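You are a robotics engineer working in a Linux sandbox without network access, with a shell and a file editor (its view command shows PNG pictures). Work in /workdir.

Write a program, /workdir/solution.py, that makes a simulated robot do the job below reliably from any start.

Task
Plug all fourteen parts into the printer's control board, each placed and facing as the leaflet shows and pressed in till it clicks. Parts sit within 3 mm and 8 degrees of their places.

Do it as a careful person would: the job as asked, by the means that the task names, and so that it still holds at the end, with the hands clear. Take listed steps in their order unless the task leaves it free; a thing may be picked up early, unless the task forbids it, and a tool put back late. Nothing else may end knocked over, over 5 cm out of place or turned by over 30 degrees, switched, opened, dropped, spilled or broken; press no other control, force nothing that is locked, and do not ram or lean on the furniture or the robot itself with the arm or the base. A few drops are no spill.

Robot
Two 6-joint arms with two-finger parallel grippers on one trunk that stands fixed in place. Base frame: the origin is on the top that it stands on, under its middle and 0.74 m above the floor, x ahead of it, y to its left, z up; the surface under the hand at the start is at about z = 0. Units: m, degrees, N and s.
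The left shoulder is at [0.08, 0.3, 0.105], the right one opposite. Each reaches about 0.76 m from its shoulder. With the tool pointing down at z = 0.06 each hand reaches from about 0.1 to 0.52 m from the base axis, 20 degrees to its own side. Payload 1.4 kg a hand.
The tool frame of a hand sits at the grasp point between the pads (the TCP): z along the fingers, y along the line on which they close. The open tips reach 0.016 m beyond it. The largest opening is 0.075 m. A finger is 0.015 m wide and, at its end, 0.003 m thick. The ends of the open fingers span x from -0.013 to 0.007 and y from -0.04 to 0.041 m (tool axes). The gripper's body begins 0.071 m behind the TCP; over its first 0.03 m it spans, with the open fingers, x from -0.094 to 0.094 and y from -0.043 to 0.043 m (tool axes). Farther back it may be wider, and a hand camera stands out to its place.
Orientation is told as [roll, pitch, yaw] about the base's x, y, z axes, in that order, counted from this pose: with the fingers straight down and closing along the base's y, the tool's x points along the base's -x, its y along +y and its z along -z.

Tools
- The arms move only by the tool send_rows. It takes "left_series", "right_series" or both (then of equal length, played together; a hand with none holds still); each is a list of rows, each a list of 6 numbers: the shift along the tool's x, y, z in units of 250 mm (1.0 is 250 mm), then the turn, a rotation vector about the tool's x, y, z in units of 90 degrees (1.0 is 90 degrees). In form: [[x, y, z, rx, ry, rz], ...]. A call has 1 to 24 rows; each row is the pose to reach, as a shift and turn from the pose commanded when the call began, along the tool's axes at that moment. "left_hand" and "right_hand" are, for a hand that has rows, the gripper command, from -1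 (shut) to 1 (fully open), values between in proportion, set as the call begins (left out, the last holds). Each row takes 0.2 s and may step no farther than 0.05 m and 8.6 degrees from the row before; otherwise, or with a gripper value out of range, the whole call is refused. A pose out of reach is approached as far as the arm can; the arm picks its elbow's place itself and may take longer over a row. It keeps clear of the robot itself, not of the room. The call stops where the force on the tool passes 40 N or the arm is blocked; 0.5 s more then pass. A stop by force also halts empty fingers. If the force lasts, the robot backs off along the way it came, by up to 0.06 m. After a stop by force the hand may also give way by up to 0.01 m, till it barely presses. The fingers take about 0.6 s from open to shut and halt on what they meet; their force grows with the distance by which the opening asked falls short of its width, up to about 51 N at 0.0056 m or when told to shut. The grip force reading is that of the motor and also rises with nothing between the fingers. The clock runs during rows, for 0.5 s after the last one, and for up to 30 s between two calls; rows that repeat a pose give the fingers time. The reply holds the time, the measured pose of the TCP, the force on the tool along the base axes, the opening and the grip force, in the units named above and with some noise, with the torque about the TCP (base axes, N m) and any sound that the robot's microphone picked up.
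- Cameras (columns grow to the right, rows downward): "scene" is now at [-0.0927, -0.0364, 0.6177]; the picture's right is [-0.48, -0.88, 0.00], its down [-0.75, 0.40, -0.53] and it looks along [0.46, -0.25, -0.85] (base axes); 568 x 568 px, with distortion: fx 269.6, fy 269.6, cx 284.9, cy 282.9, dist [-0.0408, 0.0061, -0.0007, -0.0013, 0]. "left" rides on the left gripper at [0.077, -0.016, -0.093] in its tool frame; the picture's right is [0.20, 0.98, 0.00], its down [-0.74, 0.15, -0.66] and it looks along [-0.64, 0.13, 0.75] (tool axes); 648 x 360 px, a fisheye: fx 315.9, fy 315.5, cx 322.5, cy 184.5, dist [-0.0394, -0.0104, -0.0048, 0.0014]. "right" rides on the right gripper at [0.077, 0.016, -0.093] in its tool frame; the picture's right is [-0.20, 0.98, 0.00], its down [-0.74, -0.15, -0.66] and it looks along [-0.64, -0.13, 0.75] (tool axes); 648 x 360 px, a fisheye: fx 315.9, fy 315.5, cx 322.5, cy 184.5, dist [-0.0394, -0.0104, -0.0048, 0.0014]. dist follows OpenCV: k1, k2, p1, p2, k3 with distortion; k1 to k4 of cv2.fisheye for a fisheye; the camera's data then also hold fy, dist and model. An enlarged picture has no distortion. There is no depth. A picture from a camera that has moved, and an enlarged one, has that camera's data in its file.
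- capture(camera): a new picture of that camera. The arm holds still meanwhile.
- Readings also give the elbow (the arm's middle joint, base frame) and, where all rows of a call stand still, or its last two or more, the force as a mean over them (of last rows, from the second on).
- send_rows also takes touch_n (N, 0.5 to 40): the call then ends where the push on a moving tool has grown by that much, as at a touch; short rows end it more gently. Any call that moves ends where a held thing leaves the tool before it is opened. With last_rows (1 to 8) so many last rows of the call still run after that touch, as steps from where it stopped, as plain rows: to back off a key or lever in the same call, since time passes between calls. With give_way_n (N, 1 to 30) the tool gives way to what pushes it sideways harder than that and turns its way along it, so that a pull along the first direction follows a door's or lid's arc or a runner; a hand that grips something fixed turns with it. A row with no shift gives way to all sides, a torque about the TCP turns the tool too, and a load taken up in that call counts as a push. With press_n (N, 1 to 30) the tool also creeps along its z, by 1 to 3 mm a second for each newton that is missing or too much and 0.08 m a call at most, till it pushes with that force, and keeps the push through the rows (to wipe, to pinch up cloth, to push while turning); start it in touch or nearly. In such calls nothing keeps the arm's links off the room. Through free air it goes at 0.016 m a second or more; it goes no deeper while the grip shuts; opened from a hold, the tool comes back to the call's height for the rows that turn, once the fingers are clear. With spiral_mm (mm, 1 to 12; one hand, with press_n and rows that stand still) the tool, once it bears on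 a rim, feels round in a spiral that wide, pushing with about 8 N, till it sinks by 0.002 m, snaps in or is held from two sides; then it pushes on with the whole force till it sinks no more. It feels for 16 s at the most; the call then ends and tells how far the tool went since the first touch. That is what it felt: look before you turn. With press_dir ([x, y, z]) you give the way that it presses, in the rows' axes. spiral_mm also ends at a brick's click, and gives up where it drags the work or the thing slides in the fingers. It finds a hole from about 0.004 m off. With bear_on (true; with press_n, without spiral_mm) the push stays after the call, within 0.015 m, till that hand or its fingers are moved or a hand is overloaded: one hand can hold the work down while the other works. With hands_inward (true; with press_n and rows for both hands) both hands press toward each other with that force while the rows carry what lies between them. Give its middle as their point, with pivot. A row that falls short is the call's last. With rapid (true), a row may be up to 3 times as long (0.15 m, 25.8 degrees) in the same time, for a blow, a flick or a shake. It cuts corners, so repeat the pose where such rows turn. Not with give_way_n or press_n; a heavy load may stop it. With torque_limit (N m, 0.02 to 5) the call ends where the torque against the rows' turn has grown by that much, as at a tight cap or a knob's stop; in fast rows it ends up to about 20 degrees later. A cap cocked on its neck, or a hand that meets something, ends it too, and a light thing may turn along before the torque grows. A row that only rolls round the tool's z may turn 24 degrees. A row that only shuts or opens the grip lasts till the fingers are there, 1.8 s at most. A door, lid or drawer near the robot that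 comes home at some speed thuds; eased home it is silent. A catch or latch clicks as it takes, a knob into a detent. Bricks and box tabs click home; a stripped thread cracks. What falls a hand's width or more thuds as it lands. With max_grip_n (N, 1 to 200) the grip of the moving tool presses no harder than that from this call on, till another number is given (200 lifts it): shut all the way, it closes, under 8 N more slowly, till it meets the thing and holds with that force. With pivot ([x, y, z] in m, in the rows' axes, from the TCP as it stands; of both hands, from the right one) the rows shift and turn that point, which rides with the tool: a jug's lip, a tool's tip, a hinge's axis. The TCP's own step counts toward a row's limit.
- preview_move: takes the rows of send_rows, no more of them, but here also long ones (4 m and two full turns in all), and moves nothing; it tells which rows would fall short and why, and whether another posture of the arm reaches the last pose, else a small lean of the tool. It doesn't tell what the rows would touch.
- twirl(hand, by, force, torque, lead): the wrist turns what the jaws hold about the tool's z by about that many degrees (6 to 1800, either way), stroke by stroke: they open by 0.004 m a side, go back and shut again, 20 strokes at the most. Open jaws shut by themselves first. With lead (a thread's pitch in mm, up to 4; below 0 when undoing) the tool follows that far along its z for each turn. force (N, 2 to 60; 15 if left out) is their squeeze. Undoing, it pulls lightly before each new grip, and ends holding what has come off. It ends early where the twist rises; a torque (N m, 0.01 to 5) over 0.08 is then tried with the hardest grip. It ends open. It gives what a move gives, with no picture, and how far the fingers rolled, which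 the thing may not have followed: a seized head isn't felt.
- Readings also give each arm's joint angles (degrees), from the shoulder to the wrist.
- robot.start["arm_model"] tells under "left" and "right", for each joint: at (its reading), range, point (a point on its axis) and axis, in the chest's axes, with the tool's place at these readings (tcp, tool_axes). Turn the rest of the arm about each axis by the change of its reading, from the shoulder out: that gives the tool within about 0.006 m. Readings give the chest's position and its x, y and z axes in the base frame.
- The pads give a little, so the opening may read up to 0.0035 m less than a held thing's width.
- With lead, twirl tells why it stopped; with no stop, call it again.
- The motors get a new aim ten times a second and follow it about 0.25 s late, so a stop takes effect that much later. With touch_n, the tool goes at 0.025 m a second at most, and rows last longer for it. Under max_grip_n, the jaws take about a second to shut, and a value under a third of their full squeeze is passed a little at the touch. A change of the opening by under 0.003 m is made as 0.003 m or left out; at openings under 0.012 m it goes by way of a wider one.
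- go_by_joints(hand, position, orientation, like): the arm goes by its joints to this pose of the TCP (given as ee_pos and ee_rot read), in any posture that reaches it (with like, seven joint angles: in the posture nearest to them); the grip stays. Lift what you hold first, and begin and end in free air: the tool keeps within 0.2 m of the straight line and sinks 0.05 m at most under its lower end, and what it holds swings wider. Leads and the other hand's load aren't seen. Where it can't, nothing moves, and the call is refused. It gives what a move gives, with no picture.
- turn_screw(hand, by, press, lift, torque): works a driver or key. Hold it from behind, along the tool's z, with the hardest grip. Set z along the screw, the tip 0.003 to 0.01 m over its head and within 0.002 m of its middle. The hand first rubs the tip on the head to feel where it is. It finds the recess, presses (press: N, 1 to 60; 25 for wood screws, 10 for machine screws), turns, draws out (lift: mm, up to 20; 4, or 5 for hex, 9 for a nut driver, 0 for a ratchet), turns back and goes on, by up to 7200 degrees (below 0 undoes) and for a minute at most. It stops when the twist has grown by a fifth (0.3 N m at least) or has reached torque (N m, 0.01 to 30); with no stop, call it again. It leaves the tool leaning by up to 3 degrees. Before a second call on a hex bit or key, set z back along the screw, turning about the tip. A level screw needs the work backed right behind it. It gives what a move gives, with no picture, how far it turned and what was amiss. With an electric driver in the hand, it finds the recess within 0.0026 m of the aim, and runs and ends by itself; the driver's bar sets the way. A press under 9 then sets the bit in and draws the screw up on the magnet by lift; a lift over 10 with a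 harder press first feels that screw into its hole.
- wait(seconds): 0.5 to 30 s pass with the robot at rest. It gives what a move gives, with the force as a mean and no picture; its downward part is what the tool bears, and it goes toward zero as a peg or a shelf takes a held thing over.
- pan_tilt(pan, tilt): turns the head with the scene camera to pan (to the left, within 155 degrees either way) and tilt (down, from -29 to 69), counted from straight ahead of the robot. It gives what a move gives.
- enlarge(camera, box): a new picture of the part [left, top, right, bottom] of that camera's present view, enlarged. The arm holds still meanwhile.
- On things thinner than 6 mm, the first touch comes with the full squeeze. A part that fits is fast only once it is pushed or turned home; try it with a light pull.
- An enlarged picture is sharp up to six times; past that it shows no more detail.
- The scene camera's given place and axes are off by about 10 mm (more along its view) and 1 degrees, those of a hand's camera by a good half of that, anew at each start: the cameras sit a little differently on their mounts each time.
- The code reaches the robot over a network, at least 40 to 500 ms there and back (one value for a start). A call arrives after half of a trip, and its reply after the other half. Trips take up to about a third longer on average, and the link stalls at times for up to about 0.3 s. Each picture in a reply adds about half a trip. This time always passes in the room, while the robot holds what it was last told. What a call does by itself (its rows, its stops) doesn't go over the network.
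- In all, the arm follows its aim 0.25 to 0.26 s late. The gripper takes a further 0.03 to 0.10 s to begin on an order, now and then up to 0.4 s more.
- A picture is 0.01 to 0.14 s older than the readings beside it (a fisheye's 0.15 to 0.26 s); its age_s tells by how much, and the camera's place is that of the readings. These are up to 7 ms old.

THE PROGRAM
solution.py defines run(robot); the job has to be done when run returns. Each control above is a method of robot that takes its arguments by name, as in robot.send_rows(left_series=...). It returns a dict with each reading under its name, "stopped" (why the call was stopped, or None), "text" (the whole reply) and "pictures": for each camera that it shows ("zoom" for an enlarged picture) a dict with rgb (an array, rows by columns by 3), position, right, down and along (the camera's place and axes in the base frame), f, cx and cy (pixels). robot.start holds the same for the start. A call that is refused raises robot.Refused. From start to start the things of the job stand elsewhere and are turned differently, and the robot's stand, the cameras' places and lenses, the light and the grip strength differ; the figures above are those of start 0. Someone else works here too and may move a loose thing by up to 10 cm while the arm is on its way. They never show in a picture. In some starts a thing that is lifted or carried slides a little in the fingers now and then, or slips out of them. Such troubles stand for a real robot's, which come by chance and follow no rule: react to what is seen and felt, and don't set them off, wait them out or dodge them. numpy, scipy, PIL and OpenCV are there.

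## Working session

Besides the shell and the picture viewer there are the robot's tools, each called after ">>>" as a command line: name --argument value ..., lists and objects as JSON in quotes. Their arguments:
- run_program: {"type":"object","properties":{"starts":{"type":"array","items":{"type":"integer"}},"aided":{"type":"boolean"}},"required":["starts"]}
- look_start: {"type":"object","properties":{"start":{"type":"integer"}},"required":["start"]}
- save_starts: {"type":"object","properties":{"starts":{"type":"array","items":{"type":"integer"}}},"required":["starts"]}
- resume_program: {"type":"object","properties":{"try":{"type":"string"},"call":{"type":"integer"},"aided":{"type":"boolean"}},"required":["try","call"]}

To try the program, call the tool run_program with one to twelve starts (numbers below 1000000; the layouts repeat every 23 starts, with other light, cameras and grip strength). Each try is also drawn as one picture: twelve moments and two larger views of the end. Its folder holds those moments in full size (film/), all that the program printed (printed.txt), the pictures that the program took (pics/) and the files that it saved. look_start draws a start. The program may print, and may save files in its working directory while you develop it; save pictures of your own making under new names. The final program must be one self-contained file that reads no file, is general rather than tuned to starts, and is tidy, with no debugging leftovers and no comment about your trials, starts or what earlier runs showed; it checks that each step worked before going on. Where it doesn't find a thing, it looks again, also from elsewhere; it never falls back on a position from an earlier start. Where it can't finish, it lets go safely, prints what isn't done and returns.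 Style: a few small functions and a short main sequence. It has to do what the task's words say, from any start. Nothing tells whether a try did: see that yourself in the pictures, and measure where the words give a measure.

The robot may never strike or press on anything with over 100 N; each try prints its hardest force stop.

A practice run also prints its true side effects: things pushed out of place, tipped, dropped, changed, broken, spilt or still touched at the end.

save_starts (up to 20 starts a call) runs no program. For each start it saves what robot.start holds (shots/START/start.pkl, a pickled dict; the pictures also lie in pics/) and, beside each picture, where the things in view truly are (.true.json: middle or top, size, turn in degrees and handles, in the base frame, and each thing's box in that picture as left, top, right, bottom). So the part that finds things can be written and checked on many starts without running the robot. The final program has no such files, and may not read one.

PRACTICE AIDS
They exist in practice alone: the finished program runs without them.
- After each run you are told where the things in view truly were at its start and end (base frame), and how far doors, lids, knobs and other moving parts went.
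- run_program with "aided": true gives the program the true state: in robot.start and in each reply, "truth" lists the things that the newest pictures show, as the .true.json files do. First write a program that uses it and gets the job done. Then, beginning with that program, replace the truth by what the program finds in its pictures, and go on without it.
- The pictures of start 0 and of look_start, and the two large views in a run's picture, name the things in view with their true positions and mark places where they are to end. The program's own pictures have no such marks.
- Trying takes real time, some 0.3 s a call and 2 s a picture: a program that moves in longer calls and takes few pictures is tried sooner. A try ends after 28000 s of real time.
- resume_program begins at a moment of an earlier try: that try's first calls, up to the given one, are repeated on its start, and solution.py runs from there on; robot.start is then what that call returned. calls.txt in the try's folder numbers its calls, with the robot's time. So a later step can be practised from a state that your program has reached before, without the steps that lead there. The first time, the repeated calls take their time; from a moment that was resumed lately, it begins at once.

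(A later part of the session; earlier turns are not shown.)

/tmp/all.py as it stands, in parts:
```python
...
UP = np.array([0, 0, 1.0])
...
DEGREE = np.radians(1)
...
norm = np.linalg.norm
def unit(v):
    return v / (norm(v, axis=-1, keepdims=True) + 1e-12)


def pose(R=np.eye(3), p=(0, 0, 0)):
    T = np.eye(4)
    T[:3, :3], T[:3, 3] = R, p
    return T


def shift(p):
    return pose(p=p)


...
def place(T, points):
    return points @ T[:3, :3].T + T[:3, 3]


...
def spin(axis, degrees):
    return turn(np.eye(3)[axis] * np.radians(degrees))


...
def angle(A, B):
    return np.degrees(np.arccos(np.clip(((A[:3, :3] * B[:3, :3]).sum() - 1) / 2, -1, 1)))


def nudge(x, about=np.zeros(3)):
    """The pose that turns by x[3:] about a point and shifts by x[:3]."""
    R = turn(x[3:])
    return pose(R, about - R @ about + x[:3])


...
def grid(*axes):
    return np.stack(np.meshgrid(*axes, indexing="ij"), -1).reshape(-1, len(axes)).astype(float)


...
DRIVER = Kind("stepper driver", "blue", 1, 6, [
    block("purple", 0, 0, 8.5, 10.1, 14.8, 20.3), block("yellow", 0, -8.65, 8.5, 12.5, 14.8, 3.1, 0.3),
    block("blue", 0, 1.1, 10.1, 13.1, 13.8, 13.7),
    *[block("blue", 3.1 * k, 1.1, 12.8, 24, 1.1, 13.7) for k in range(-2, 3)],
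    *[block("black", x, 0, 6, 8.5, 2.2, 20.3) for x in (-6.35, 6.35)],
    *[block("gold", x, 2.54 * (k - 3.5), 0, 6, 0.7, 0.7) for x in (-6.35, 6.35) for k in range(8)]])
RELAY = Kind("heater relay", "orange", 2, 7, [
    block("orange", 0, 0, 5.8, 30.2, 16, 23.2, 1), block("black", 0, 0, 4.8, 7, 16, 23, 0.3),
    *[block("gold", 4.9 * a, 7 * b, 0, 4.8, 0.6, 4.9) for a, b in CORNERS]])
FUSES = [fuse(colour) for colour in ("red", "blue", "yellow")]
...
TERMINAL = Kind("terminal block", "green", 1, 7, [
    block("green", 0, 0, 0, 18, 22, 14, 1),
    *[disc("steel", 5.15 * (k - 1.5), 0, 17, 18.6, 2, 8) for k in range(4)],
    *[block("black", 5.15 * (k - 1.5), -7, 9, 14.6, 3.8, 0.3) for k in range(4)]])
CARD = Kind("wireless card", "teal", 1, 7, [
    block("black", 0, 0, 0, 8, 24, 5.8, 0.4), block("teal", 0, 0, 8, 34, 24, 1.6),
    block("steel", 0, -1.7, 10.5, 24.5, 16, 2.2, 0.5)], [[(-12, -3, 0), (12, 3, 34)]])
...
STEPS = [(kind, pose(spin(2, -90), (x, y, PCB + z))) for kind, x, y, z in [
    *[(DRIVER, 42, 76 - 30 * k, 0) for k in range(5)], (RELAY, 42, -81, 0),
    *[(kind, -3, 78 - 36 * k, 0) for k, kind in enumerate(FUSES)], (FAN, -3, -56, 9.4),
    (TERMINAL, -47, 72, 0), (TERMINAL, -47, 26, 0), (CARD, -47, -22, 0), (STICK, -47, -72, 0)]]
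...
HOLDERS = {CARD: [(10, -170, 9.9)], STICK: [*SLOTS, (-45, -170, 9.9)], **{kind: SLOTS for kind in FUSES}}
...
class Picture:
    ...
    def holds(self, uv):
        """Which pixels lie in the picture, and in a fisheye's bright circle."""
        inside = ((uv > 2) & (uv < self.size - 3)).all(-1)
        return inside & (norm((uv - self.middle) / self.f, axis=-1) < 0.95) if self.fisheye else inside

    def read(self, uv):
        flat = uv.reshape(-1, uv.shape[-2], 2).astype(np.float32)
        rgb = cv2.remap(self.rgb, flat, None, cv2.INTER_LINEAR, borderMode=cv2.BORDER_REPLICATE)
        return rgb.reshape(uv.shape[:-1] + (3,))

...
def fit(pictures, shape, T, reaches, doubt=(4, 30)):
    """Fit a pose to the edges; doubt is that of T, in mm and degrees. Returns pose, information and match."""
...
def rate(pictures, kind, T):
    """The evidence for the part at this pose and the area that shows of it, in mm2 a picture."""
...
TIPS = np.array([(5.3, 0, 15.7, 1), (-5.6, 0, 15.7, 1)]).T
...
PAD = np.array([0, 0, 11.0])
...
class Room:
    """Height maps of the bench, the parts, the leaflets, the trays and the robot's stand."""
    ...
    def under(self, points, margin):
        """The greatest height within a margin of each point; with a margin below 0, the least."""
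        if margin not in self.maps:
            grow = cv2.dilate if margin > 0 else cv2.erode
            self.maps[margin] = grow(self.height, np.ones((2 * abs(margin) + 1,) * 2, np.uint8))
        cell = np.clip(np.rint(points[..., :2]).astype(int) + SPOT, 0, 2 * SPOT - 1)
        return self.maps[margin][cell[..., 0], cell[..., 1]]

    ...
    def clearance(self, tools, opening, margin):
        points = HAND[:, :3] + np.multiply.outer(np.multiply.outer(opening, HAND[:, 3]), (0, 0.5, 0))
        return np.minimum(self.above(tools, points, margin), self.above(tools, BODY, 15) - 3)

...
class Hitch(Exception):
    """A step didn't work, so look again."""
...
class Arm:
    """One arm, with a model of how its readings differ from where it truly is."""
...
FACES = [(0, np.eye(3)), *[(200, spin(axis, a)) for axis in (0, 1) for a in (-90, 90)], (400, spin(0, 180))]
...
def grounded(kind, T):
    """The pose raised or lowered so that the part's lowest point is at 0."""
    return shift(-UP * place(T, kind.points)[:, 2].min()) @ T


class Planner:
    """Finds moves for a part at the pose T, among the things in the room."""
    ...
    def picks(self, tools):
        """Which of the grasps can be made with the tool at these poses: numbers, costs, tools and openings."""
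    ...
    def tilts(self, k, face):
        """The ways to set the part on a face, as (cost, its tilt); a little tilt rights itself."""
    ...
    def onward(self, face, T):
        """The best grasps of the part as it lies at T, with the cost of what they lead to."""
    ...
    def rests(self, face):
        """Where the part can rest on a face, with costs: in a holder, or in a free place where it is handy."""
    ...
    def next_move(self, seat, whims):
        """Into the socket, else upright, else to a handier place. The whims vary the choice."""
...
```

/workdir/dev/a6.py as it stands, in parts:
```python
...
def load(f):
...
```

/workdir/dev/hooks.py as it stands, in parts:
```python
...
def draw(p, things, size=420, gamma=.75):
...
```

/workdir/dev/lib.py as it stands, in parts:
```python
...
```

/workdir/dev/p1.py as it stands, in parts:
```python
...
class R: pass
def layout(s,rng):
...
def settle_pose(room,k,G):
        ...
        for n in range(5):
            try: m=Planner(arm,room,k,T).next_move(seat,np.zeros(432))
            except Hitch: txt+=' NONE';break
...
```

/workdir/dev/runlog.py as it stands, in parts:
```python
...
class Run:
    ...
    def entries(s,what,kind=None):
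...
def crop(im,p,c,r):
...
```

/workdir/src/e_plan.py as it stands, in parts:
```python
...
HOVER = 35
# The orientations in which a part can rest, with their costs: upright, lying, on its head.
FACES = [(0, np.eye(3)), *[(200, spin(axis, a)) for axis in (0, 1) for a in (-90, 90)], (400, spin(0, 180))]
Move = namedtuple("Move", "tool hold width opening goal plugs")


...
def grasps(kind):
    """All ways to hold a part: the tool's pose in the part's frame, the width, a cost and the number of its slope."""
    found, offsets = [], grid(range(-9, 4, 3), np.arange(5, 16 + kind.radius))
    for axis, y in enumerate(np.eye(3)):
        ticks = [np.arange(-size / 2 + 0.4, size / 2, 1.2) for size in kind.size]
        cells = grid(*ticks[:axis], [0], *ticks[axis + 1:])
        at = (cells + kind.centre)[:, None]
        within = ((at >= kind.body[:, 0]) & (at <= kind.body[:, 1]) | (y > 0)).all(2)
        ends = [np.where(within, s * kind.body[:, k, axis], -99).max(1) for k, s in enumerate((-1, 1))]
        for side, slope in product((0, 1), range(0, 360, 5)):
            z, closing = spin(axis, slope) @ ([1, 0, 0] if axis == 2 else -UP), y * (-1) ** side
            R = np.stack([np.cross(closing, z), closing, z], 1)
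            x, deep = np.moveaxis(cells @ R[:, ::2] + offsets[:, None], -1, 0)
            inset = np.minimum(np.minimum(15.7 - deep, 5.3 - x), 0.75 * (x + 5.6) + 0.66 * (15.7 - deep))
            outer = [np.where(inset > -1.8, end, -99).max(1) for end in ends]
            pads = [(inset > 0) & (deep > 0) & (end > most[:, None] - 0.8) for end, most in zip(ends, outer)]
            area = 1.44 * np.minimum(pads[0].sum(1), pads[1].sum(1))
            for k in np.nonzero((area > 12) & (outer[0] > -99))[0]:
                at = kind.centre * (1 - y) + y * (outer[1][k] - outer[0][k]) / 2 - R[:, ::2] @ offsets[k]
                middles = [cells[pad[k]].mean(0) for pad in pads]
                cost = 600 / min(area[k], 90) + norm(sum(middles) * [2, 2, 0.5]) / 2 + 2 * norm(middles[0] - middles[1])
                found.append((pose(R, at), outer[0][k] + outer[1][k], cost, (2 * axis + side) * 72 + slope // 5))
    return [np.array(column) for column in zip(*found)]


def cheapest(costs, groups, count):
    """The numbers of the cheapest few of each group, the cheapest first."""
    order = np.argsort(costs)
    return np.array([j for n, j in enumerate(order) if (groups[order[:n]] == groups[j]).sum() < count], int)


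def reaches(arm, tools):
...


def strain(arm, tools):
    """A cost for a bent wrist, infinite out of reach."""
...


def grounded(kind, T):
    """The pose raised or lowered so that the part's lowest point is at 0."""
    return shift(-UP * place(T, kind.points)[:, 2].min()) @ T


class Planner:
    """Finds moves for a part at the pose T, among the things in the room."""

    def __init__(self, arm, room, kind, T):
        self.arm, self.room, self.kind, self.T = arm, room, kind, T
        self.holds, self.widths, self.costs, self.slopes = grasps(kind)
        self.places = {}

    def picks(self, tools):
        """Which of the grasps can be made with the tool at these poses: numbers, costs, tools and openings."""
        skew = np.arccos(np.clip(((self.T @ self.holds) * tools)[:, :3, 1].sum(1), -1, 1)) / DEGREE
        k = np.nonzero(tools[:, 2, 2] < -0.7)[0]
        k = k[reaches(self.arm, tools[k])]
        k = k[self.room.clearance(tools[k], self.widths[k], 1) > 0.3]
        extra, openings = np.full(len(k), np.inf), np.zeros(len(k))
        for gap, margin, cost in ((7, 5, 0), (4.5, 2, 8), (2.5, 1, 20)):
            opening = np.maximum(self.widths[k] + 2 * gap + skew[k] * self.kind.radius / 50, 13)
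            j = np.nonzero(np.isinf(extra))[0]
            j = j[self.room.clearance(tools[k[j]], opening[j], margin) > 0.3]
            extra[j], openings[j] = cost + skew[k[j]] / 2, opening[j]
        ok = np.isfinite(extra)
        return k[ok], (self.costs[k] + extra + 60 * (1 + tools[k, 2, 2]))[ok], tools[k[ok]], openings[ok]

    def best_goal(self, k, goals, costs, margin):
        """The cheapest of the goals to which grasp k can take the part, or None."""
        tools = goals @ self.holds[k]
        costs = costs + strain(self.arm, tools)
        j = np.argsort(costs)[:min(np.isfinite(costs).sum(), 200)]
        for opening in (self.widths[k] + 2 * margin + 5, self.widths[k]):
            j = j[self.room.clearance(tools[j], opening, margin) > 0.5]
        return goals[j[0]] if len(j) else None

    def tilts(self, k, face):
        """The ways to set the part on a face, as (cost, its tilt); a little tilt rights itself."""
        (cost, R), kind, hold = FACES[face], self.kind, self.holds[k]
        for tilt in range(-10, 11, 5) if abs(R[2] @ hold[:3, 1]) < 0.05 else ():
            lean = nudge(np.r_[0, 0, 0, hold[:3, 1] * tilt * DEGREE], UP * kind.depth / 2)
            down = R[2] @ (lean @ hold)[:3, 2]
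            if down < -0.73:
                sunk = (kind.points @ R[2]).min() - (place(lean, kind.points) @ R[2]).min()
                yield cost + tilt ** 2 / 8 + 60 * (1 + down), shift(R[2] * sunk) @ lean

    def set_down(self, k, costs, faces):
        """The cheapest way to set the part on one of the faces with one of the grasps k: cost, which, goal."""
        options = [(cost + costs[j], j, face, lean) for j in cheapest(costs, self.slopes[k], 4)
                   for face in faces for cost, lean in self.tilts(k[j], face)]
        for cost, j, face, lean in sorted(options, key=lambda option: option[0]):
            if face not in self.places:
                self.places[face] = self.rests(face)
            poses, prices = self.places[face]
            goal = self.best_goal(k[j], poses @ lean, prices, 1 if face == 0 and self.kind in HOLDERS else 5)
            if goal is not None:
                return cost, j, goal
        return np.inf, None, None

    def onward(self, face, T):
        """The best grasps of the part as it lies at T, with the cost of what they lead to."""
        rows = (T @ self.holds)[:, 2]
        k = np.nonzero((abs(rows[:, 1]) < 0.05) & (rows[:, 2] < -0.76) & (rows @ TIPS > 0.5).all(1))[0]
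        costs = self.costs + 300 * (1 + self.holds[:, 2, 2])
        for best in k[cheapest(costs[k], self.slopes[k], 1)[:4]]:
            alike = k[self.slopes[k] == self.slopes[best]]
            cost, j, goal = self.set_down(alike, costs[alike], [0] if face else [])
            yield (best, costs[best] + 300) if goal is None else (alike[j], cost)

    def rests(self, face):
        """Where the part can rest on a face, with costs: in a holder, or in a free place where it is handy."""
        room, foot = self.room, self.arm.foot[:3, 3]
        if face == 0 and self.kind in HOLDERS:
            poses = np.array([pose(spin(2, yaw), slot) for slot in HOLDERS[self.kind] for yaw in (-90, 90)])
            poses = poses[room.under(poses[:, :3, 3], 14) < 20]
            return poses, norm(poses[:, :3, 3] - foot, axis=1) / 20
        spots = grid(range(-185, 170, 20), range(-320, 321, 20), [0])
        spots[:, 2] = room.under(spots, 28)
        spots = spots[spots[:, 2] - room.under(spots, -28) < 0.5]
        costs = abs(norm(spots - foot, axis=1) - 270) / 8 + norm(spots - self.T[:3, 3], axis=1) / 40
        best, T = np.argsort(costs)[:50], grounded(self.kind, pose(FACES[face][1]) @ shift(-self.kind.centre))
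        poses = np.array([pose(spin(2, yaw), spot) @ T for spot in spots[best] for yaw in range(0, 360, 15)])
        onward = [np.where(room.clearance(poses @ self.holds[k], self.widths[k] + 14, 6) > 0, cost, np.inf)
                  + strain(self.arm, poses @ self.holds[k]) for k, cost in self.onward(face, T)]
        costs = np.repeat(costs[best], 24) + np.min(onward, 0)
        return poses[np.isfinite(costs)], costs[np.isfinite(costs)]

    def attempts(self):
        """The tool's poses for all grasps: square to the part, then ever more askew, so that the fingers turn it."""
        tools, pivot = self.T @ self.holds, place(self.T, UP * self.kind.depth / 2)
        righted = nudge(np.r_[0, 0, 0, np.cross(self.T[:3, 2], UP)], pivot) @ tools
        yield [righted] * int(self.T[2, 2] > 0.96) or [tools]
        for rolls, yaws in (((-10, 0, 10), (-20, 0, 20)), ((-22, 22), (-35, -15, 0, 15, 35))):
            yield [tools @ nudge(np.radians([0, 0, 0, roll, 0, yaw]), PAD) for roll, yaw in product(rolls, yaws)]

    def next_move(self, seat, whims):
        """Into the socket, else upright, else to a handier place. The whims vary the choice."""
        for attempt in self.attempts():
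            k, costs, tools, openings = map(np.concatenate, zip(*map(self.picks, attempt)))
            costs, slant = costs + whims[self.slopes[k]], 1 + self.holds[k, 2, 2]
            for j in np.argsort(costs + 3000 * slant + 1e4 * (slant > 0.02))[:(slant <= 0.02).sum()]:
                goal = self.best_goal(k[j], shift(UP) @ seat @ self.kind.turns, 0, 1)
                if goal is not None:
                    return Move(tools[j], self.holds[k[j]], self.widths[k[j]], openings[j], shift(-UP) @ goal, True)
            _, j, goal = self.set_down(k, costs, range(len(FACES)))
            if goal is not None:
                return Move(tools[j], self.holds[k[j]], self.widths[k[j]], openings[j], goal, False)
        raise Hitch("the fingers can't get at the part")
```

```bash
cd /workdir/dev && cat p2.py p3.py && V=-v timeout 500 python3 p1.py 0 2
```

```text
from p1 import *
r=R();r.start=pickle.load(open(f'../shots/0/start.pkl','rb'))
for o in [(258,-350,0),(308,-300,0),(308,-200,0),(258,-150,0)]:
    o=np.array(o,float);arm=Arm(r,'right',o);room=Room(o,STOCK+STEPS[:6]);print(o)
    for slot,top in [*[(s,17) for s in SLOTS],*[(STEPS[k][1][:3,3],30.5) for k in(6,7,8)]]:
        txt=''
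        for d,yaw in product((-1,1),(0,180)):
            txt+=' | %s %s:'%('+x' if d>0 else '-x','cam' if (d<0)==(yaw==0) else 'back')
            for lean in (30,35,40,45):
                T=pose(spin(1,d*lean)@spin(2,yaw)@DOWN);T[:3,3]=np.array([slot[0],slot[1],top+7])-T[:3,:3]@PAD
                q=np.degrees(backward(inv(arm.foot)@np.array([T,lifted(T,HOVER)])));bad=[j+1 for j in range(6) if not((q[:,j]>LOW[j]/DEGREE)&(q[:,j]<HIGH[j]/DEGREE)).all()]
                txt+=' '+('J%d=%d'%(bad[0],np.nan_to_num(q[abs(q[:,bad[0]-1]).argmax(),bad[0]-1])) if bad else 'c%d'%room.above(T,BODY,15)).ljust(7)
        print(np.array(slot[:2]).astype(int),txt)
print(r.start['arm_model']['right'])
from p1 import *
for s in (1,3):
    rng=np.random.default_rng(s);o,parts=layout(s,rng);r=R();r.start=pickle.load(open(f'../shots/{s}/start.pkl','rb'));arm=Arm(r,'right',o)
    k=FUSES[0];T=[p[1] for p in parts if p[0] is k][0];rest=[p for p in parts if p[0] not in(DRIVER,RELAY,k)];room=Room(o,rest+STEPS[:6])
    print([(p[0].name,p[1][:3,3].round()) for p in rest])
    P=Planner(arm,room,k,T);print(P.rests(0)[0][:,:3,3])
    G=grounded(k,pose(FACES[1][1])@shift(-k.centre))
    for j,c in P.onward(1,G): print(P.holds[j][:3,2],P.holds[j][:3,0],place(P.holds[j],PAD),P.costs[j],c,(G@P.holds[j])[2]@TIPS)
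0 22 step@419 Ly0/0t0 Uy40/40t10 Px0/0z6|step@331 Uy40/40t10 Px0/0z6|step@247 Ly12/25t0 Uy40/40t10 Py0/0z14|step@190 Ly0/0t0 Uy40/40t10 Px0/0z6|step@382 Ly5/0t5 Uy40/40t10 Py0/0z14|heat@329 Ly0/0t0 Uy40/40t10 Py0/0z7|red@329 Lx0/0t0 Lx0/0t0 Lx0/0t0 Lx0/0t0 Lx0/0t0|blue@285 Lx0/0t0 Lx0/0t0 Ux40/40t10 Px0/0z9|yell@335 Lx0/0t0 Lx0/0t0 Lx0/0t0 Lx0/0t0 Lx0/0t0|boar@369 Py0/0z-2|term@190 Lx5/5t0 Ux40/40t10 Py0/0z7|term@225 Lx0/0t0 Ux40/40t10 Py0/0z7|wire@302 Py0/0z8|firm@267 Px0/0z13
2 11 step@367 Ly0/0t0 Uy40/40t10 Py0/0z14|step@449 Ly0/0t0 Uy40/40t10 Py0/0z14|step@376 Ly0/0t0 Uy40/40t10 Py0/0z14|step@442 Uy40/40t10 Px0/0z6|step@312 Lz5/5t0 Uy45/40t5 Px0/0z6|heat@419 Ly5/5t0 Uy45/40t5 Py0/0z7|red@468 Lx5/5t0 Lx0/0t0 Lx0/0t0 Lx0/0t0 Lx0/0t0|blue@404 Lx0/0t0 Lx0/0t0 Lx0/0t0 Lx0/0t0 Lx0/0t0|yell@283 Lx0/0t0 Lx0/0t0 Lx0/0t0 Lx0/0t0 Lx0/0t0|boar@362 Px0/0z-2|term@156 Lz0/0t0 Ux40/40t10 Px0/0z7|term@219 Lx0/0t0 Ux40/40t10 Py0/0z7|wire@308 Px0/0z9|firm@264 Px0/0z13
```

```bash
cd /workdir/dev && cat > p4.py <<'EOF'
from p1 import *
s=2
rng=np.random.default_rng(s);o,parts=layout(s,rng);r=R();r.start=pickle.load(open(f'../shots/{s}/start.pkl','rb'));arm=Arm(r,'right',o)
k=FUSES[0];T=[p[1] for p in parts if p[0] is k][0];rest=[p for p in parts if p[0] not in(DRIVER,RELAY,k)];room=Room(o,rest+STEPS[:6])
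P=Planner(arm,room,k,T);print(P.rests(0)[0][:,:3,3])
for face in (1,2):
  G=grounded(k,pose(FACES[face][1])@shift(-k.centre))
  for j,c in P.onward(face,G): print(face,P.holds[j][:3,2],P.holds[j][:3,0],place(P.holds[j],PAD),P.costs[j],c,(G@P.holds[j])[2]@TIPS)
m=P.next_move(STEPS[6][1],np.zeros(432));T=settle_pose(room,k,m.goal);print(T)
P=Planner(arm,room,k,T)
kk,costs,tools,op=P.picks(T@P.holds)
for sl in np.unique(P.slopes[kk]):
    a=P.slopes[kk]==sl;j=kk[a][0]
    print(sl,a.sum(),P.holds[j][:3,2],P.holds[j][:3,0],'padz',np.unique(place(P.holds[kk[a]].transpose(0,1,2)[0],PAD).round(1)),[round(place(P.holds[i],PAD)[2],1) for i in kk[a]][:10],costs[a].min().round(),[round(c) for c,_ in P.tilts(j,0)])
EOF
python3 p4.py
```

```text
[[ 15.  170.    9.9]
 [ 15.  170.    9.9]
 [ 15.  215.    9.9]
 [ 15.  215.    9.9]
 [ 15.  260.    9.9]
 [ 15.  260.    9.9]]
1 [ 0.    0.77 -0.64] [ 0.   -0.64 -0.77] [ 0.   -4.99  9.72] 13.630125928930704 420.7938430229689 [7.55 0.54]
1 [ 0.    0.77 -0.64] [-0.    0.64  0.77] [ 0.   -4.99  9.72] 25.347027281807943 432.5107443758461 [0.74 7.74]
1 [ 0.    0.82 -0.57] [ 0.   -0.57 -0.82] [ 0.   -5.08  5.68] 14.977648053994983 442.90471714868113 [7.02 0.77]
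1 [ 0.    0.82 -0.57] [-0.    0.57  0.82] [ 0.   -4.91 12.89] 26.2821130667634 454.2091821614496 [0.77 7.03]
2 [ 0.   -0.77 -0.64] [ 0.    0.64 -0.77] [0.   5.39 6.14] 13.637860814883224 420.80157790892144 [7.95 0.94]
2 [ 0.   -0.77 -0.64] [ 0.   -0.64  0.77] [0.   4.99 9.72] 25.544340150286356 432.70805724432455 [0.74 7.74]
2 [ 0.   -0.82 -0.57] [ 0.    0.57 -0.82] [0.   5.   9.29] 14.502703102977861 442.4297721976641 [6.94 0.69]
2 [ 0.   -0.82 -0.57] [ 0.   -0.57  0.82] [ 0.    4.91 12.89] 25.162894946281238 453.0899640409674 [0.77 7.03]
[[  0.71  -0.    -0.71 -58.32]
 [  0.71   0.     0.71 193.32]
 [  0.    -1.     0.    10.75]
 [  0.     0.     0.     1.  ]]
11 6 [ 0.    0.82 -0.57] [-0.    0.57  0.82] padz [-4.8  0.  16.5] [np.float64(16.5), np.float64(17.1), np.float64(12.9), np.float64(13.5), np.float64(9.3), np.float64(9.9)] 37.0 []
12 7 [ 0.    0.87 -0.5 ] [-0.    0.5   0.87] padz [-4.6  0.  15.5] [np.float64(15.5), np.float64(16.0), np.float64(12.0), np.float64(12.5), np.float64(13.0), np.float64(8.9), np.float64(9.4)] 29.0 []
13 8 [ 0.    0.91 -0.42] [-0.    0.42  0.91] padz [-4.7  0.  18.3] [np.float64(18.3), np.float64(14.7), np.float64(15.1), np.float64(15.5), np.float64(11.6), np.float64(12.0), np.float64(8.4), np.float64(8.8)] 27.0 []
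14 8 [ 0.    0.94 -0.34] [-0.    0.34  0.94] padz [-4.5  0.  17.5] [np.float64(17.5), np.float64(14.3), np.float64(14.7), np.float64(11.2), np.float64(11.5), np.float64(7.7), np.float64(8.0), np.float64(8.3)] 26.0 []
15 13 [ 0.    0.97 -0.26] [-0.    0.26  0.97] padz [-3.5  0.  19.7] [np.float64(19.7), np.float64(20.0), np.float64(16.8), np.float64(17.1), np.float64(13.6), np.float64(13.9), np.float64(14.2), np.float64(10.5), np.float64(10.7), np.float64(11.0)] 20.0 []
16 14 [ 0.    0.98 -0.17] [-0.    0.17  0.98] padz [-3.4  0.  19.2] [np.float64(19.2), np.float64(19.4), np.float64(16.2), np.float64(16.4), np.float64(16.6), np.float64(13.1), np.float64(13.3), np.float64(13.4), np.float64(10.1), np.float64(10.3)] 16.0 []
17 17 [ 0.    1.   -0.09] [-0.    0.09  1.  ] padz [-3.2  0.  18.8] [np.float64(18.8), np.float64(18.9), np.float64(18.9), np.float64(15.8), np.float64(15.9), np.float64(16.0), np.float64(12.7), np.float64(12.8), np.float64(12.9), np.float64(13.0)] 13.0 []
18 17 [ 0.  1. -0.] [-0.  0.  1.] padz [-3.   0.  18.4] [np.float64(18.4), np.float64(18.5), np.float64(18.5), np.float64(15.4), np.float64(15.4), np.float64(15.4), np.float64(12.4), np.float64(12.4), np.float64(12.4), np.float64(12.4)] 12.0 []
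19 19 [0.   1.   0.09] [ 0.   -0.09  1.  ] padz [-2.8  0.  18.2] [np.float64(18.2), np.float64(18.2), np.float64(18.1), np.float64(18.0), np.float64(15.2), np.float64(15.1), np.float64(15.0), np.float64(14.9), np.float64(12.2), np.float64(12.1)] 13.0 []
20 15 [0.   0.98 0.17] [ 0.   -0.17  0.98] padz [-3.5  0.  18. ] [np.float64(18.0), np.float64(17.8), np.float64(17.6), np.float64(14.8), np.float64(14.7), np.float64(14.5), np.float64(11.9), np.float64(11.7), np.float64(11.5), np.float64(11.4)] 15.0 []
21 12 [0.   0.97 0.26] [ 0.   -0.26  0.97] padz [-4.3  0.  17.6] [np.float64(17.6), np.float64(17.4), np.float64(17.1), np.float64(14.5), np.float64(14.2), np.float64(14.0), np.float64(11.6), np.float64(11.3), np.float64(11.1), np.float64(8.4)] 17.0 []
22 11 [0.   0.94 0.34] [ 0.   -0.34  0.94] padz [-4.   0.  17.6] [np.float64(17.6), np.float64(17.2), np.float64(16.9), np.float64(16.5), np.float64(14.4), np.float64(14.1), np.float64(13.7), np.float64(13.4), np.float64(10.9), np.float64(10.6)] 17.0 []
23 10 [0.   0.91 0.42] [ 0.   -0.42  0.91] padz [-4.7  0.  17.2] [np.float64(17.2), np.float64(16.8), np.float64(16.3), np.float64(14.0), np.float64(13.6), np.float64(13.2), np.float64(12.8), np.float64(10.5), np.float64(10.1), np.float64(7.3)] 20.0 []
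24 9 [0.   0.87 0.5 ] [ 0.   -0.5   0.87] padz [-4.5  0.  17.2] [np.float64(17.2), np.float64(16.7), np.float64(16.2), np.float64(15.7), np.float64(13.6), np.float64(13.1), np.float64(12.6), np.float64(10.0), np.float64(9.5)] 23.0 []
81 21 [ 0.    0.71 -0.71] [ 0.   -0.71 -0.71] padz [-4.9  0.   1.7] [np.float64(1.7), np.float64(2.4), np.float64(3.1), np.float64(3.8), np.float64(4.5), np.float64(5.2), np.float64(5.9), np.float64(6.6), np.float64(7.3), np.float64(8.0)] 29.0 [17, 23]
82 17 [ 0.    0.77 -0.64] [ 0.   -0.64 -0.77] padz [-5.   0.   1.9] [np.float64(1.9), np.float64(2.6), np.float64(3.2), np.float64(3.8), np.float64(4.5), np.float64(6.1), np.float64(6.8), np.float64(7.4), np.float64(8.1), np.float64(9.7)] 28.0 [27]
83 16 [ 0.    0.82 -0.57] [ 0.   -0.57 -0.82] padz [-5.2  0.   2.1] [np.float64(2.1), np.float64(2.7), np.float64(3.2), np.float64(5.7), np.float64(6.3), np.float64(6.8), np.float64(7.4), np.float64(9.3), np.float64(9.9), np.float64(10.4)] 26.0 []
84 16 [ 0.    0.87 -0.5 ] [ 0.   -0.5  -0.87] padz [-4.5  0.   1.7] [np.float64(1.7), np.float64(2.2), np.float64(2.7), np.float64(5.3), np.float64(5.8), np.float64(6.3), np.float64(6.8), np.float64(8.9), np.float64(9.4), np.float64(9.9)] 23.0 []
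85 13 [ 0.    0.91 -0.42] [ 0.   -0.42 -0.91] padz [-4.7  0.   1.7] [np.float64(1.7), np.float64(2.1), np.float64(4.9), np.float64(5.3), np.float64(5.7), np.float64(8.4), np.float64(8.8), np.float64(9.3), np.float64(11.6), np.float64(12.0)] 22.0 []
86 14 [ 0.    0.94 -0.34] [ 0.   -0.34 -0.94] padz [-4.   0.   1.3] [np.float64(1.3), np.float64(1.7), np.float64(4.5), np.float64(4.8), np.float64(5.2), np.float64(5.5), np.float64(8.0), np.float64(8.3), np.float64(8.7), np.float64(11.2)] 22.0 []
87 15 [ 0.    0.97 -0.26] [ 0.   -0.26 -0.97] padz [-4.3  0.   1.3] [np.float64(1.3), np.float64(4.4), np.float64(4.7), np.float64(4.9), np.float64(7.3), np.float64(7.6), np.float64(7.8), np.float64(8.1), np.float64(10.5), np.float64(10.7)] 17.0 []
88 15 [ 0.    0.98 -0.17] [ 0.   -0.17 -0.98] padz [-3.5  0.   0.9] [np.float64(0.9), np.float64(4.1), np.float64(4.2), np.float64(4.4), np.float64(7.0), np.float64(7.2), np.float64(7.4), np.float64(7.5), np.float64(10.1), np.float64(10.3)] 15.0 []
89 14 [ 0.    1.   -0.09] [ 0.   -0.09 -1.  ] padz [-2.8  0.   0.7] [np.float64(0.7), np.float64(3.7), np.float64(3.8), np.float64(6.7), np.float64(6.8), np.float64(6.9), np.float64(9.7), np.float64(9.8), np.float64(9.9), np.float64(10.0)] 13.0 []
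90 13 [ 0.  1. -0.] [ 0. -0. -1.] padz [-3.   0.   3.4] [np.float64(3.4), np.float64(3.4), np.float64(6.4), np.float64(6.4), np.float64(6.4), np.float64(9.4), np.float64(9.5), np.float64(9.5), np.float64(12.4), np.float64(12.4)] 13.0 []
91 12 [0.   1.   0.09] [ 0.    0.09 -1.  ] padz [-3.5  0.   3.1] [np.float64(3.1), np.float64(6.2), np.float64(6.1), np.float64(6.0), np.float64(9.2), np.float64(9.1), np.float64(9.0), np.float64(8.9), np.float64(12.2), np.float64(12.1)] 14.0 []
92 8 [0.   0.98 0.17] [ 0.    0.17 -0.98] padz [-3.4  0.   5.8] [np.float64(5.8), np.float64(5.6), np.float64(8.8), np.float64(8.6), np.float64(8.4), np.float64(11.9), np.float64(11.7), np.float64(11.5)] 16.0 []
93 6 [0.   0.97 0.26] [ 0.    0.26 -0.97] padz [-4.1  0.   5.3] [np.float64(5.3), np.float64(8.4), np.float64(8.2), np.float64(11.6), np.float64(11.3), np.float64(11.1)] 18.0 []
94 4 [0.   0.94 0.34] [ 0.    0.34 -0.94] padz [-4.7  0.   7.7] [np.float64(7.7), np.float64(11.2), np.float64(10.9), np.float64(10.6)] 20.0 []
95 3 [0.   0.91 0.42] [ 0.    0.42 -0.91] padz [-4.5  0.   7.3] [np.float64(7.3), np.float64(10.5), np.float64(10.1)] 30.0 []
306 3 [0. 1. 0.] [-1.  0.  0.] padz [-7.  -3.  12.6] [np.float64(12.6), np.float64(12.6), np.float64(12.6)] 51.0 []
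```

```bash
cd /workdir && cp -r src /tmp/src_old && python3 - <<'EOF'
s=open('src/e_plan.py').read()
head=s[:s.index('class Planner:')]
head=head.replace('''# The orientations in which a part can rest, with their costs: upright, lying, on its head.
FACES = [(0, np.eye(3)), *[(200, spin(axis, a)) for axis in (0, 1) for a in (-90, 90)], (400, spin(0, 180))]
Move = namedtuple("Move", "tool hold width opening goal plugs")
''','''SLOPES = 6 * 72
# The orientations in which a part can rest, with their costs: upright, lying, on its head.
FACES = [(0, np.eye(3)), *[(200, spin(axis, a)) for axis in (0, 1) for a in (-90, 90)], (400, spin(0, 180))]
Move = namedtuple("Move", "tool hold width opening goal plugs")
''')
head=head.replace('''    for axis, y in enumerate(np.eye(3)):
        ticks''','''    for axis in [1] if kind is CARD and False else range(3):
        y = np.eye(3)[axis]
        ticks''') if False else head
head=head.replace('''def grounded(kind, T):
    """The pose raised or lowered so that the part's lowest point is at 0."""
    return shift(-UP * place(T, kind.points)[:, 2].min()) @ T
''','''def resting(kind, face):
    """The part's pose as it rests on a face, with its middle over the origin."""
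    T = pose(FACES[face][1]) @ shift(-kind.centre)
    return shift(-UP * place(T, kind.points)[:, 2].min()) @ T
''')
body='''class Planner:
    """Finds moves for a part at the pose T, among the things in the room. The whims vary the choice of grasp."""

    def __init__(self, arm, room, kind, T, seat, whims):
        self.arm, self.room, self.kind, self.T, self.seat = arm, room, kind, T, seat
        self.holds, self.widths, costs, self.slopes = grasps(kind)
        edgewise = (kind is CARD) & (self.widths > 10)
        self.costs, self.places = costs + whims[self.slopes] + 1000 * edgewise, {}

    def picks(self, tools):
        """Which of the grasps can be made with the tool at these poses: numbers, costs, tools and openings."""
        skew = np.arccos(np.clip(((self.T @ self.holds) * tools)[:, :3, 1].sum(1), -1, 1)) / DEGREE
        k = np.nonzero(tools[:, 2, 2] < -0.7)[0]
        k = k[reaches(self.arm, tools[k])]
        k = k[self.room.clearance(tools[k], self.widths[k], 1) > 0.3]
        extra, openings = np.full(len(k), np.inf), np.zeros(len(k))
        for gap, margin, cost in ((7, 5, 0), (4.5, 2, 8), (2.5, 1, 20)):
            opening = np.maximum(self.widths[k] + 2 * gap + skew[k] * self.kind.radius / 50, 13)
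            j = np.nonzero(np.isinf(extra))[0]
            j = j[self.room.clearance(tools[k[j]], opening[j], margin) > 0.3]
            extra[j], openings[j] = cost + skew[k[j]] / 2, opening[j]
        ok = np.isfinite(extra)
        return k[ok], (self.costs[k] + extra + 60 * (1 + tools[k, 2, 2]))[ok], tools[k[ok]], openings[ok]

    def best_goal(self, k, goals, costs, margin, play=0):
        """The cheapest of the goals to which grasp k can take the part, but for some play in height; or None."""
        tools = shift(play * UP) @ goals @ self.holds[k]
        costs = costs + strain(self.arm, tools)
        j = np.argsort(costs)[:min(np.isfinite(costs).sum(), 200)]
        for opening in (self.widths[k] + 2 * margin + 5, self.widths[k]):
            j = j[self.room.clearance(tools[j], opening, margin) > 0.5]
        return goals[j[0]] if len(j) else None

    def plug_in(self, k, costs):
        """The cheapest way to plug the part in with one of the grasps k: cost, which, goal."""
        slant = 1 + self.holds[k, 2, 2]
        order = np.argsort(costs + 3000 * slant)
        for seat in sorted(self.seat @ self.kind.turns, key=lambda seat: angle(seat, self.T)):
            for j in order[slant[order] < 0.02]:
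                if self.best_goal(k[j], seat[None], 0, 1, 0.5) is not None:
                    return costs[j] + 3000 * slant[j], j, seat
        return np.inf, None, None

    def tilts(self, k, costs, face):
        """The ways to set the part on a face, as (cost, which grasp, face, tilt); a little tilt rights itself."""
        (price, R), kind, held = FACES[face], self.kind, face == 0 and self.kind in HOLDERS
        rows, sizes = (resting(kind, face) @ self.holds[k])[:, 2], abs(R) @ kind.size
        price += 500 * (sizes[:2].min() < 0.4 * sizes[2] and not held)
        fit_for = np.nonzero((abs(rows[:, 1]) < 0.05) & (rows[:, 2] < -0.6) & (rows @ TIPS > 5 * held).all(1))[0]
        for j, tilt in product(fit_for[cheapest(costs[fit_for], self.slopes[k[fit_for]], 3)], range(-10, 11, 5)):
            lean = nudge(np.r_[0, 0, 0, self.holds[k[j], :3, 1] * tilt * DEGREE], UP * kind.depth / 2)
            down = R[2] @ (lean @ self.holds[k[j]])[:3, 2]
            if down < -0.7:
                sunk = (kind.points @ R[2]).min() - (place(lean, kind.points) @ R[2]).min()
                yield costs[j] + price + tilt ** 2 / 8 + 60 * (1 + down), j, face, shift(R[2] * sunk) @ lean

    def set_down(self, k, costs, faces):
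        """The cheapest way to set the part on one of the faces with one of the grasps k: cost, which, goal."""
        options = [option for face in faces for option in self.tilts(k, costs, face)]
        for cost, j, face, lean in sorted(options, key=lambda option: option[0]):
            held = face == 0 and self.kind in HOLDERS
            if face not in self.places:
                self.places[face] = self.holders() if held else self.free_places(face)
            poses, prices = self.places[face]
            goal = self.best_goal(k[j], poses @ lean, prices, *((1, 2.5) if held else (5, 0)))
            if goal is not None:
                return cost, j, goal
        return np.inf, None, None

    def onward(self, face):
        """The best grasps of the part as it rests on a face, with the cost of what they lead to."""
        rows = (resting(self.kind, face) @ self.holds)[:, 2]
        k = np.nonzero((abs(rows[:, 1]) < 0.05) & (rows[:, 2] < -0.76) & (rows @ TIPS > 0.5).all(1))[0]
        costs = self.costs + 300 * (1 + self.holds[:, 2, 2])
        for best in k[cheapest(costs[k], self.slopes[k], 1)[:4]]:
            alike = k[self.slopes[k] == self.slopes[best]]
            cost, j, goal = self.set_down(alike, costs[alike], [0]) if face else self.plug_in(alike, costs[alike])
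            yield (best, costs[best] + 300) if goal is None else (alike[j], cost)

    def holders(self):
        """The part's poses in the empty holders, with costs."""
        poses = np.array([pose(spin(2, yaw), slot) for slot in HOLDERS[self.kind] for yaw in (-90, 90)])
        poses = poses[self.room.under(poses[:, :3, 3], 14) < 20]
        return poses, norm(poses[:, :3, 3] - self.arm.foot[:3, 3], axis=1) / 20

    def free_places(self, face):
        """The part's poses on a face in free, level places from which it can be taken on, with costs."""
        room, foot = self.room, self.arm.foot[:3, 3]
        spots = grid(range(-185, 170, 20), range(-320, 321, 20), [0])
        spots[:, 2] = room.under(spots, 28)
        spots = spots[spots[:, 2] - room.under(spots, -28) < 0.5]
        costs = abs(norm(spots - foot, axis=1) - 270) / 8 + norm(spots - self.T[:3, 3], axis=1) / 40
        best, T = np.argsort(costs)[:50], resting(self.kind, face)
        poses = np.array([pose(spin(2, yaw), spot) @ T for spot in spots[best] for yaw in range(0, 360, 15)])
        onward = [np.where(room.clearance(poses @ self.holds[k], self.widths[k] + 14, 6) > 0, cost, np.inf)
                  + strain(self.arm, poses @ self.holds[k]) for k, cost in self.onward(face)]
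        costs = np.repeat(costs[best], 24) + np.min(onward, 0)
        return poses[np.isfinite(costs)], costs[np.isfinite(costs)]

    def attempts(self):
        """The tool's poses for all grasps: square to the part, then ever more askew, so that the fingers turn it."""
        tools, pivot = self.T @ self.holds, place(self.T, UP * self.kind.depth / 2)
        righted = nudge(np.r_[0, 0, 0, np.cross(self.T[:3, 2], UP)], pivot) @ tools
        yield [righted] * int(self.T[2, 2] > 0.96) or [tools]
        for rolls, yaws in (((-10, 0, 10), (-20, 0, 20)), ((-22, 22), (-35, -15, 0, 15, 35))):
            yield [tools @ nudge(np.radians([0, 0, 0, roll, 0, yaw]), PAD) for roll, yaw in product(rolls, yaws)]

    def next_move(self):
        """Into the socket, else upright, else to a handier place."""
        for attempt in self.attempts():
            k, costs, tools, openings = map(np.concatenate, zip(*map(self.picks, attempt)))
            _, j, goal = self.plug_in(k, costs)
            plugs = goal is not None
            if not plugs:
                _, j, goal = self.set_down(k, costs, range(len(FACES)))
            if goal is not None:
                return Move(tools[j], self.holds[k[j]], self.widths[k[j]], openings[j], goal, plugs)
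        raise Hitch("the fingers can't get at the part")
'''
open('src/e_plan.py','w').write(head+body)
p=open('dev/p1.py').read().replace("Planner(arm,room,k,T).next_move(seat,np.zeros(432))","Planner(arm,room,k,T,seat,np.zeros(432)).next_move()")
open('dev/p1.py','w').write(p)
EOF
cd dev; (V=-v timeout 550 python3 p1.py 0 2 > /tmp/pa.txt; timeout 500 python3 p1.py 1 3 4 5 6 7 8 9 >> /tmp/pa.txt) & timeout 550 python3 p1.py 10 11 12 13 14 15 16 17 18 19 > /tmp/pb.txt; wait; cat /tmp/pa.txt /tmp/pb.txt
```

```text
0 24 step@419 Ly0/0t0 Uy40/45t5 Px0/0z6|step@331 Uy40/45t5 Px0/0z6|step@247 Ly12/25t0 Uy40/45t5 Px0/0z6|step@190 Ly0/0t0 Uy40/45t5 Px0/0z6|step@382 Ly5/0t5 Uy40/45t5 Px0/0z6|heat@329 Ly5/5t0 Uy40/45t5 Py0/0z7|red@329 Ux40/40t10 Px0/0z9|blue@285 Lx0/0t0 Ux40/40t10 Px0/0z9|yell@335 Lx0/0t0 Ux40/40t10 Px0/0z9|boar@369 Py0/0z-2|term@190 Lx5/5t0 Ux40/45t5 Py0/0z8|term@225 Lx5/5t0 Ux40/45t5 Py0/0z8|wire@302 Py0/0z8|firm@267 Px0/0z13
2 11 step@367 Ly0/0t0 Uy40/45t5 Px0/0z6|step@449 Ly0/0t0 Uy40/45t5 Px0/0z6|step@376 Ly0/0t0 Uy40/45t5 Px0/0z6|step@442 Uy40/45t5 Px0/0z6|step@312 Lz5/5t0 Uy40/45t5 Px0/0z6|heat@419 Ly5/5t0 Uy40/45t5 Py0/0z7|red@468 Lx5/5t0 Ux40/45t5 Px0/0z9|blue@404 Lx0/0t0 Ux40/45t5 Px0/0z9|yell@283 Lx0/0t0 Ux40/45t5 Px0/0z9|boar@362 Px0/0z-2|term@156 Lz0/0t0 Ux40/45t5 Px0/0z8|term@219 Lx5/5t0 Ux40/45t5 Py0/0z8|wire@308 Py0/0z8|firm@264 Px0/0z13
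1 24 step@304 Lz15/0t0 Ly0/0t0 Uy40/45t5 Px0/0z6
3 13 
4 10 
5 11 
6 10 
7 11 
8 10 
9 11 
10 22 
11 11 
12 12 
13 11 
14 11 
15 12 
16 12 blue@544 Lx34/25t5 Ly40/40t10 Ly0/0t0 Ly0/0t0 Ly0/0t0
17 11 
18 10 
19 10 
```

```bash
cd /workdir/dev && cat > p4.py <<'EOF'
from p1 import *
s=16
rng=np.random.default_rng(s);o,parts=layout(s,rng);r=R();r.start=pickle.load(open(f'../shots/{s}/start.pkl','rb'));arm=Arm(r,'right',o)
k=FUSES[1];T=[p[1] for p in parts if p[0] is k][0];rest=[p for p in parts if p[0] not in(DRIVER,RELAY,FUSES[0],k)];room=Room(o,rest+STEPS[:7])
print(o,[(p[0].name,p[1][:3,3].round()) for p in rest])
for n in range(2):
  P=Planner(arm,room,k,T,STEPS[7][1],np.zeros(432));print(T)
  m=P.next_move();T=settle_pose(room,k,m.goal)
  print({f:(len(v[0]),np.min(v[1],initial=1e4)) for f,v in P.places.items()})
  kk,costs,tools,op=P.picks(P.T@P.holds);print(np.unique(P.slopes[kk]))
  print([(P.slopes[j],round(c)) for j,c in P.onward(1)],[(P.slopes[j],round(c)) for j,c in P.onward(2)])
EOF
python3 p4.py
```

```text
[ 308. -200.    0.] [('yellow fuse', array([143., 156.,  11.])), ('terminal block', array([-107.,  169.,    7.])), ('terminal block', array([-167.,   34.,    7.])), ('wireless card', array([  10., -170.,   10.])), ('firmware stick', array([ -45., -170.,   10.])), ('board fan', array([  10., -255.,   15.]))]
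[[  0.32  -0.41   0.85  85.96]
 [ -0.95  -0.14   0.29 330.25]
 [  0.    -0.9   -0.44  18.49]
 [  0.     0.     0.     1.  ]]
{5: (375, np.float64(848.210102922399))}
[100 101 102 103]
[(np.int64(82), 150), (np.int64(10), 159), (np.int64(83), 443), (np.int64(11), 454)] [(np.int64(62), 150), (np.int64(134), 158), (np.int64(61), 442), (np.int64(133), 453)]
[[  -0.71   -0.71    0.   -164.63]
 [  -0.71    0.71   -0.    159.63]
 [   0.     -0.     -1.     18.9 ]
 [   0.      0.      0.      1.  ]]
{0: (6, np.float64(18.85252038853161)), 3: (294, np.float64(421.48153521038176))}
[ 30  31  32  33  34  35  36 102 103 104 105 106 172 173 174 175 176 177 178 179 180 181 182 183 184 185]
[(np.int64(82), 150), (np.int64(10), 159), (np.int64(83), 443), (np.int64(11), 454)] [(np.int64(62), 150), (np.int64(134), 158), (np.int64(61), 442), (np.int64(133), 453)]
```

```bash
cd /workdir && python3 - <<'EOF'
s=open('src/e_plan.py').read()
a=s.index('    def tilts(');b=s.index('    def set_down(')
s=s[:a]+'''    def tilts(self, k, costs, face):
        """The ways to set the part on a face, as (cost, which grasp, face, tilt); a little tilt rights itself."""
        (price, R), kind, holds = FACES[face], self.kind, self.holds[k]
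        held, sizes = face == 0 and kind in HOLDERS, abs(R) @ kind.size
        topples = np.degrees(np.arctan2(sizes[:2].min(), sizes[2]))
        price, most = price + 500 * (topples < 22 and not held), 5 * int(topples / 9) if face else 10
        for axis, tilt in product(R[:2], range(-most, most + 1, 5)):
            lean = nudge(np.r_[0, 0, 0, axis * tilt * DEGREE], UP * kind.depth / 2)
            lean = shift(R[2] * ((kind.points @ R[2]).min() - (place(lean, kind.points) @ R[2]).min())) @ lean
            rows = (resting(kind, face) @ lean @ holds)[:, 2]
            ok = (abs(holds[:, :3, 1] @ axis) > 0.9) & (rows[:, 2] < -0.7) & (rows @ TIPS > 5 * held).all(1)
            for j in np.nonzero(ok)[0][cheapest(costs[ok], self.slopes[k[ok]], 3)]:
                yield costs[j] + price + tilt ** 2 / 8 + 60 * (1 + rows[j, 2]), j, face, lean

'''+s[b:]
s=s.replace('''    return np.array([j for n, j in enumerate(order) if (groups[order[:n]] == groups[j]).sum() < count], int)''','''    return order[np.tril(groups[order] == groups[order, None]).sum(1) <= count]''')
open('src/e_plan.py','w').write(s)
EOF
cd dev; (V=-v timeout 550 python3 p1.py 16 > /tmp/pa.txt; timeout 500 python3 p1.py 0 1 2 3 4 5 6 7 8 9 >> /tmp/pa.txt) & timeout 550 python3 p1.py 10 11 12 13 14 15 17 18 19 > /tmp/pb.txt; wait; cat /tmp/pa.txt /tmp/pb.txt | tr '\n' ';'
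```

```text
16 25 step@600 Uy35/35t0 Px0/0z6|step@549 Ly21/10t5 Uy40/45t5 Px0/0z6|step@507 Ly10/0t0 Uy40/45t5 Px0/0z6|step@374 Ly0/0t0 Uy40/40t10 Px0/0z6|step@393 Ly0/0t0 Uy40/45t5 Px0/0z6|heat@437 Ly5/5t0 Uy40/45t5 Py0/0z7|red@447 Lx0/0t0 Ux40/45t5 Px0/0z9|blue@544 Lx29/40t15 Ux35/45t10 Px0/0z9|yell@467 Lx5/5t0 Ux40/45t5 Px0/0z8|boar@300 Py0/0z-2|term@303 Lx0/0t0 Ux40/45t5 Py0/0z8|term@156 Lz0/0t0 Ux40/45t5 Px0/0z8|wire@267 Py0/0z8|firm@214 Px0/0z13;0 22 ;1 13 step@304 Lz15/0t0 Ly0/0t0 Uy40/45t5 Px0/0z6;2 10 ;3 13 ;4 10 ;5 11 ;6 9 ;7 8 ;8 9 ;9 9 ;10 24 ;11 12 ;12 12 ;13 10 ;14 12 ;15 13 ;17 12 ;18 11 ;19 11 ;
```

```bash
cd /workdir/dev && cat > w4.py <<'EOF'
from runlog import *
def way_odds(p,kind,T):
    T=fit([p],kind,T,(1.2,0.6,0.4))[0]
    return np.array([rate([p],kind,T@nudge(np.r_[0,0,0,a*np.pi],kind.bounds[0].mean(0)))[0] for a in np.eye(4)[:,1:]])
ims=[]
for n in ('015_start0','015_start2'):
  r=Run(n)
  for kind in (TERMINAL,DRIVER,CARD):
    for what in ('look','hand'):
      for e in r.entries(what,kind):
        T=e['T'];out=[]
        for p in e['pictures']:
            o=way_odds(p,kind,T);w=T[:3,:3].T@unit(p.camera[:3,3]-place(T,kind.centre))
            out.append('%s view %s'%((o-o[0]).round().astype(int)[1:].tolist(),w.round(1).tolist()))
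            if kind is TERMINAL: ims.append(cv2.resize(crop(draw(p,[]),p,place(T,kind.centre),22),(220,220)))
        print(n[-1],kind.name[:6],what,e['pictures'][0].call,' | '.join(out))
while len(ims)%7: ims.append(ims[0]*0)
cv2.imwrite('/tmp/m.png',np.vstack([np.hstack(ims[i:i+7]) for i in range(0,len(ims),7)]))
EOF
python3 w4.py
```

```text
0 termin look 190 [-325, -38, -271] view [-0.1, 0.8, -0.5] | [-283, 0, -288] view [-0.2, 0.9, 0.4]
0 termin look 207 [-341, -42, -288] view [-0.0, 0.8, -0.6] | [-268, -2, -265] view [-0.6, 0.8, -0.1]
0 termin look 222 [-154, -157, 5] view [0.5, -0.1, 0.9] | [-303, -117, 136] view [0.1, 0.6, 0.8]
0 termin look 260 [-120, -116, -4] view [0.6, -0.1, 0.8] | [-235, -311, -100] view [0.2, -0.7, 0.7]
0 termin hand 234 [-111, -100, 6] view [-0.6, 0.1, 0.8]
0 termin hand 245 [-114, -107, 3] view [-0.6, 0.1, 0.8]
0 steppe look 35 [-1658, -1632, -340] view [0.9, -0.2, 0.5] | [-1526, -1450, -192] view [0.8, -0.0, -0.6]
0 steppe look 50 [-1581, -1552, -369] view [0.8, 0.2, 0.6] | [-1812, -1736, -288] view [0.8, 0.6, -0.1]
0 steppe look 66 [-1279, -1139, -351] view [0.2, -0.5, 0.8] | [-1005, -938, -352] view [0.2, 0.3, 0.9]
0 steppe look 93 [-1016, -938, -318] view [-0.1, -0.6, 0.8] | [-1087, -1013, -383] view [0.5, -0.3, 0.8]
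0 steppe hand 77 [-901, -764, -314] view [-0.1, -0.6, 0.8]
0 wirele look 264 [-786, -786, -141] view [-0.5, 0.4, 0.8] | [-544, -544, -152] view [-0.7, -0.3, 0.7]
0 wirele hand 274 [-117, -173, 32] view [-0.6, 0.2, 0.8]
2 termin look 206 [-321, -8, -324] view [-0.1, 1.0, 0.2] | [-68, 0, -68] view [-0.9, 0.3, -0.1]
2 termin look 221 [-329, -44, -272] view [-0.0, 0.8, -0.6] | [-270, 3, -267] view [0.6, 0.8, -0.2]
2 steppe look 36 [-1770, -1677, -364] view [0.8, -0.4, 0.5] | [-1767, -1709, -277] view [0.8, -0.5, -0.3]
2 steppe look 54 [-944, -873, -373] view [0.2, 0.3, 0.9] | [-1294, -1231, -393] view [-0.6, 0.1, 0.8]
2 steppe hand 64 [-888, -859, -75] view [-0.5, 0.1, 0.8]
2 steppe hand 74 [-893, -872, -87] view [-0.5, 0.1, 0.8]
2 steppe hand 82 [-897, -875, -70] view [-0.5, 0.1, 0.8]
2 wirele look 233 [-483, -483, -74] view [-0.6, 0.2, 0.8] | [-423, -423, -295] view [-0.4, -0.4, 0.8]
2 wirele look 258 [-354, -347, -64] view [-0.6, -0.1, 0.8] | [-1559, -1176, -453] view [-0.1, -0.6, 0.8]
2 wirele hand 242 [-243, -283, 0] view [-0.6, 0.1, 0.8]
```

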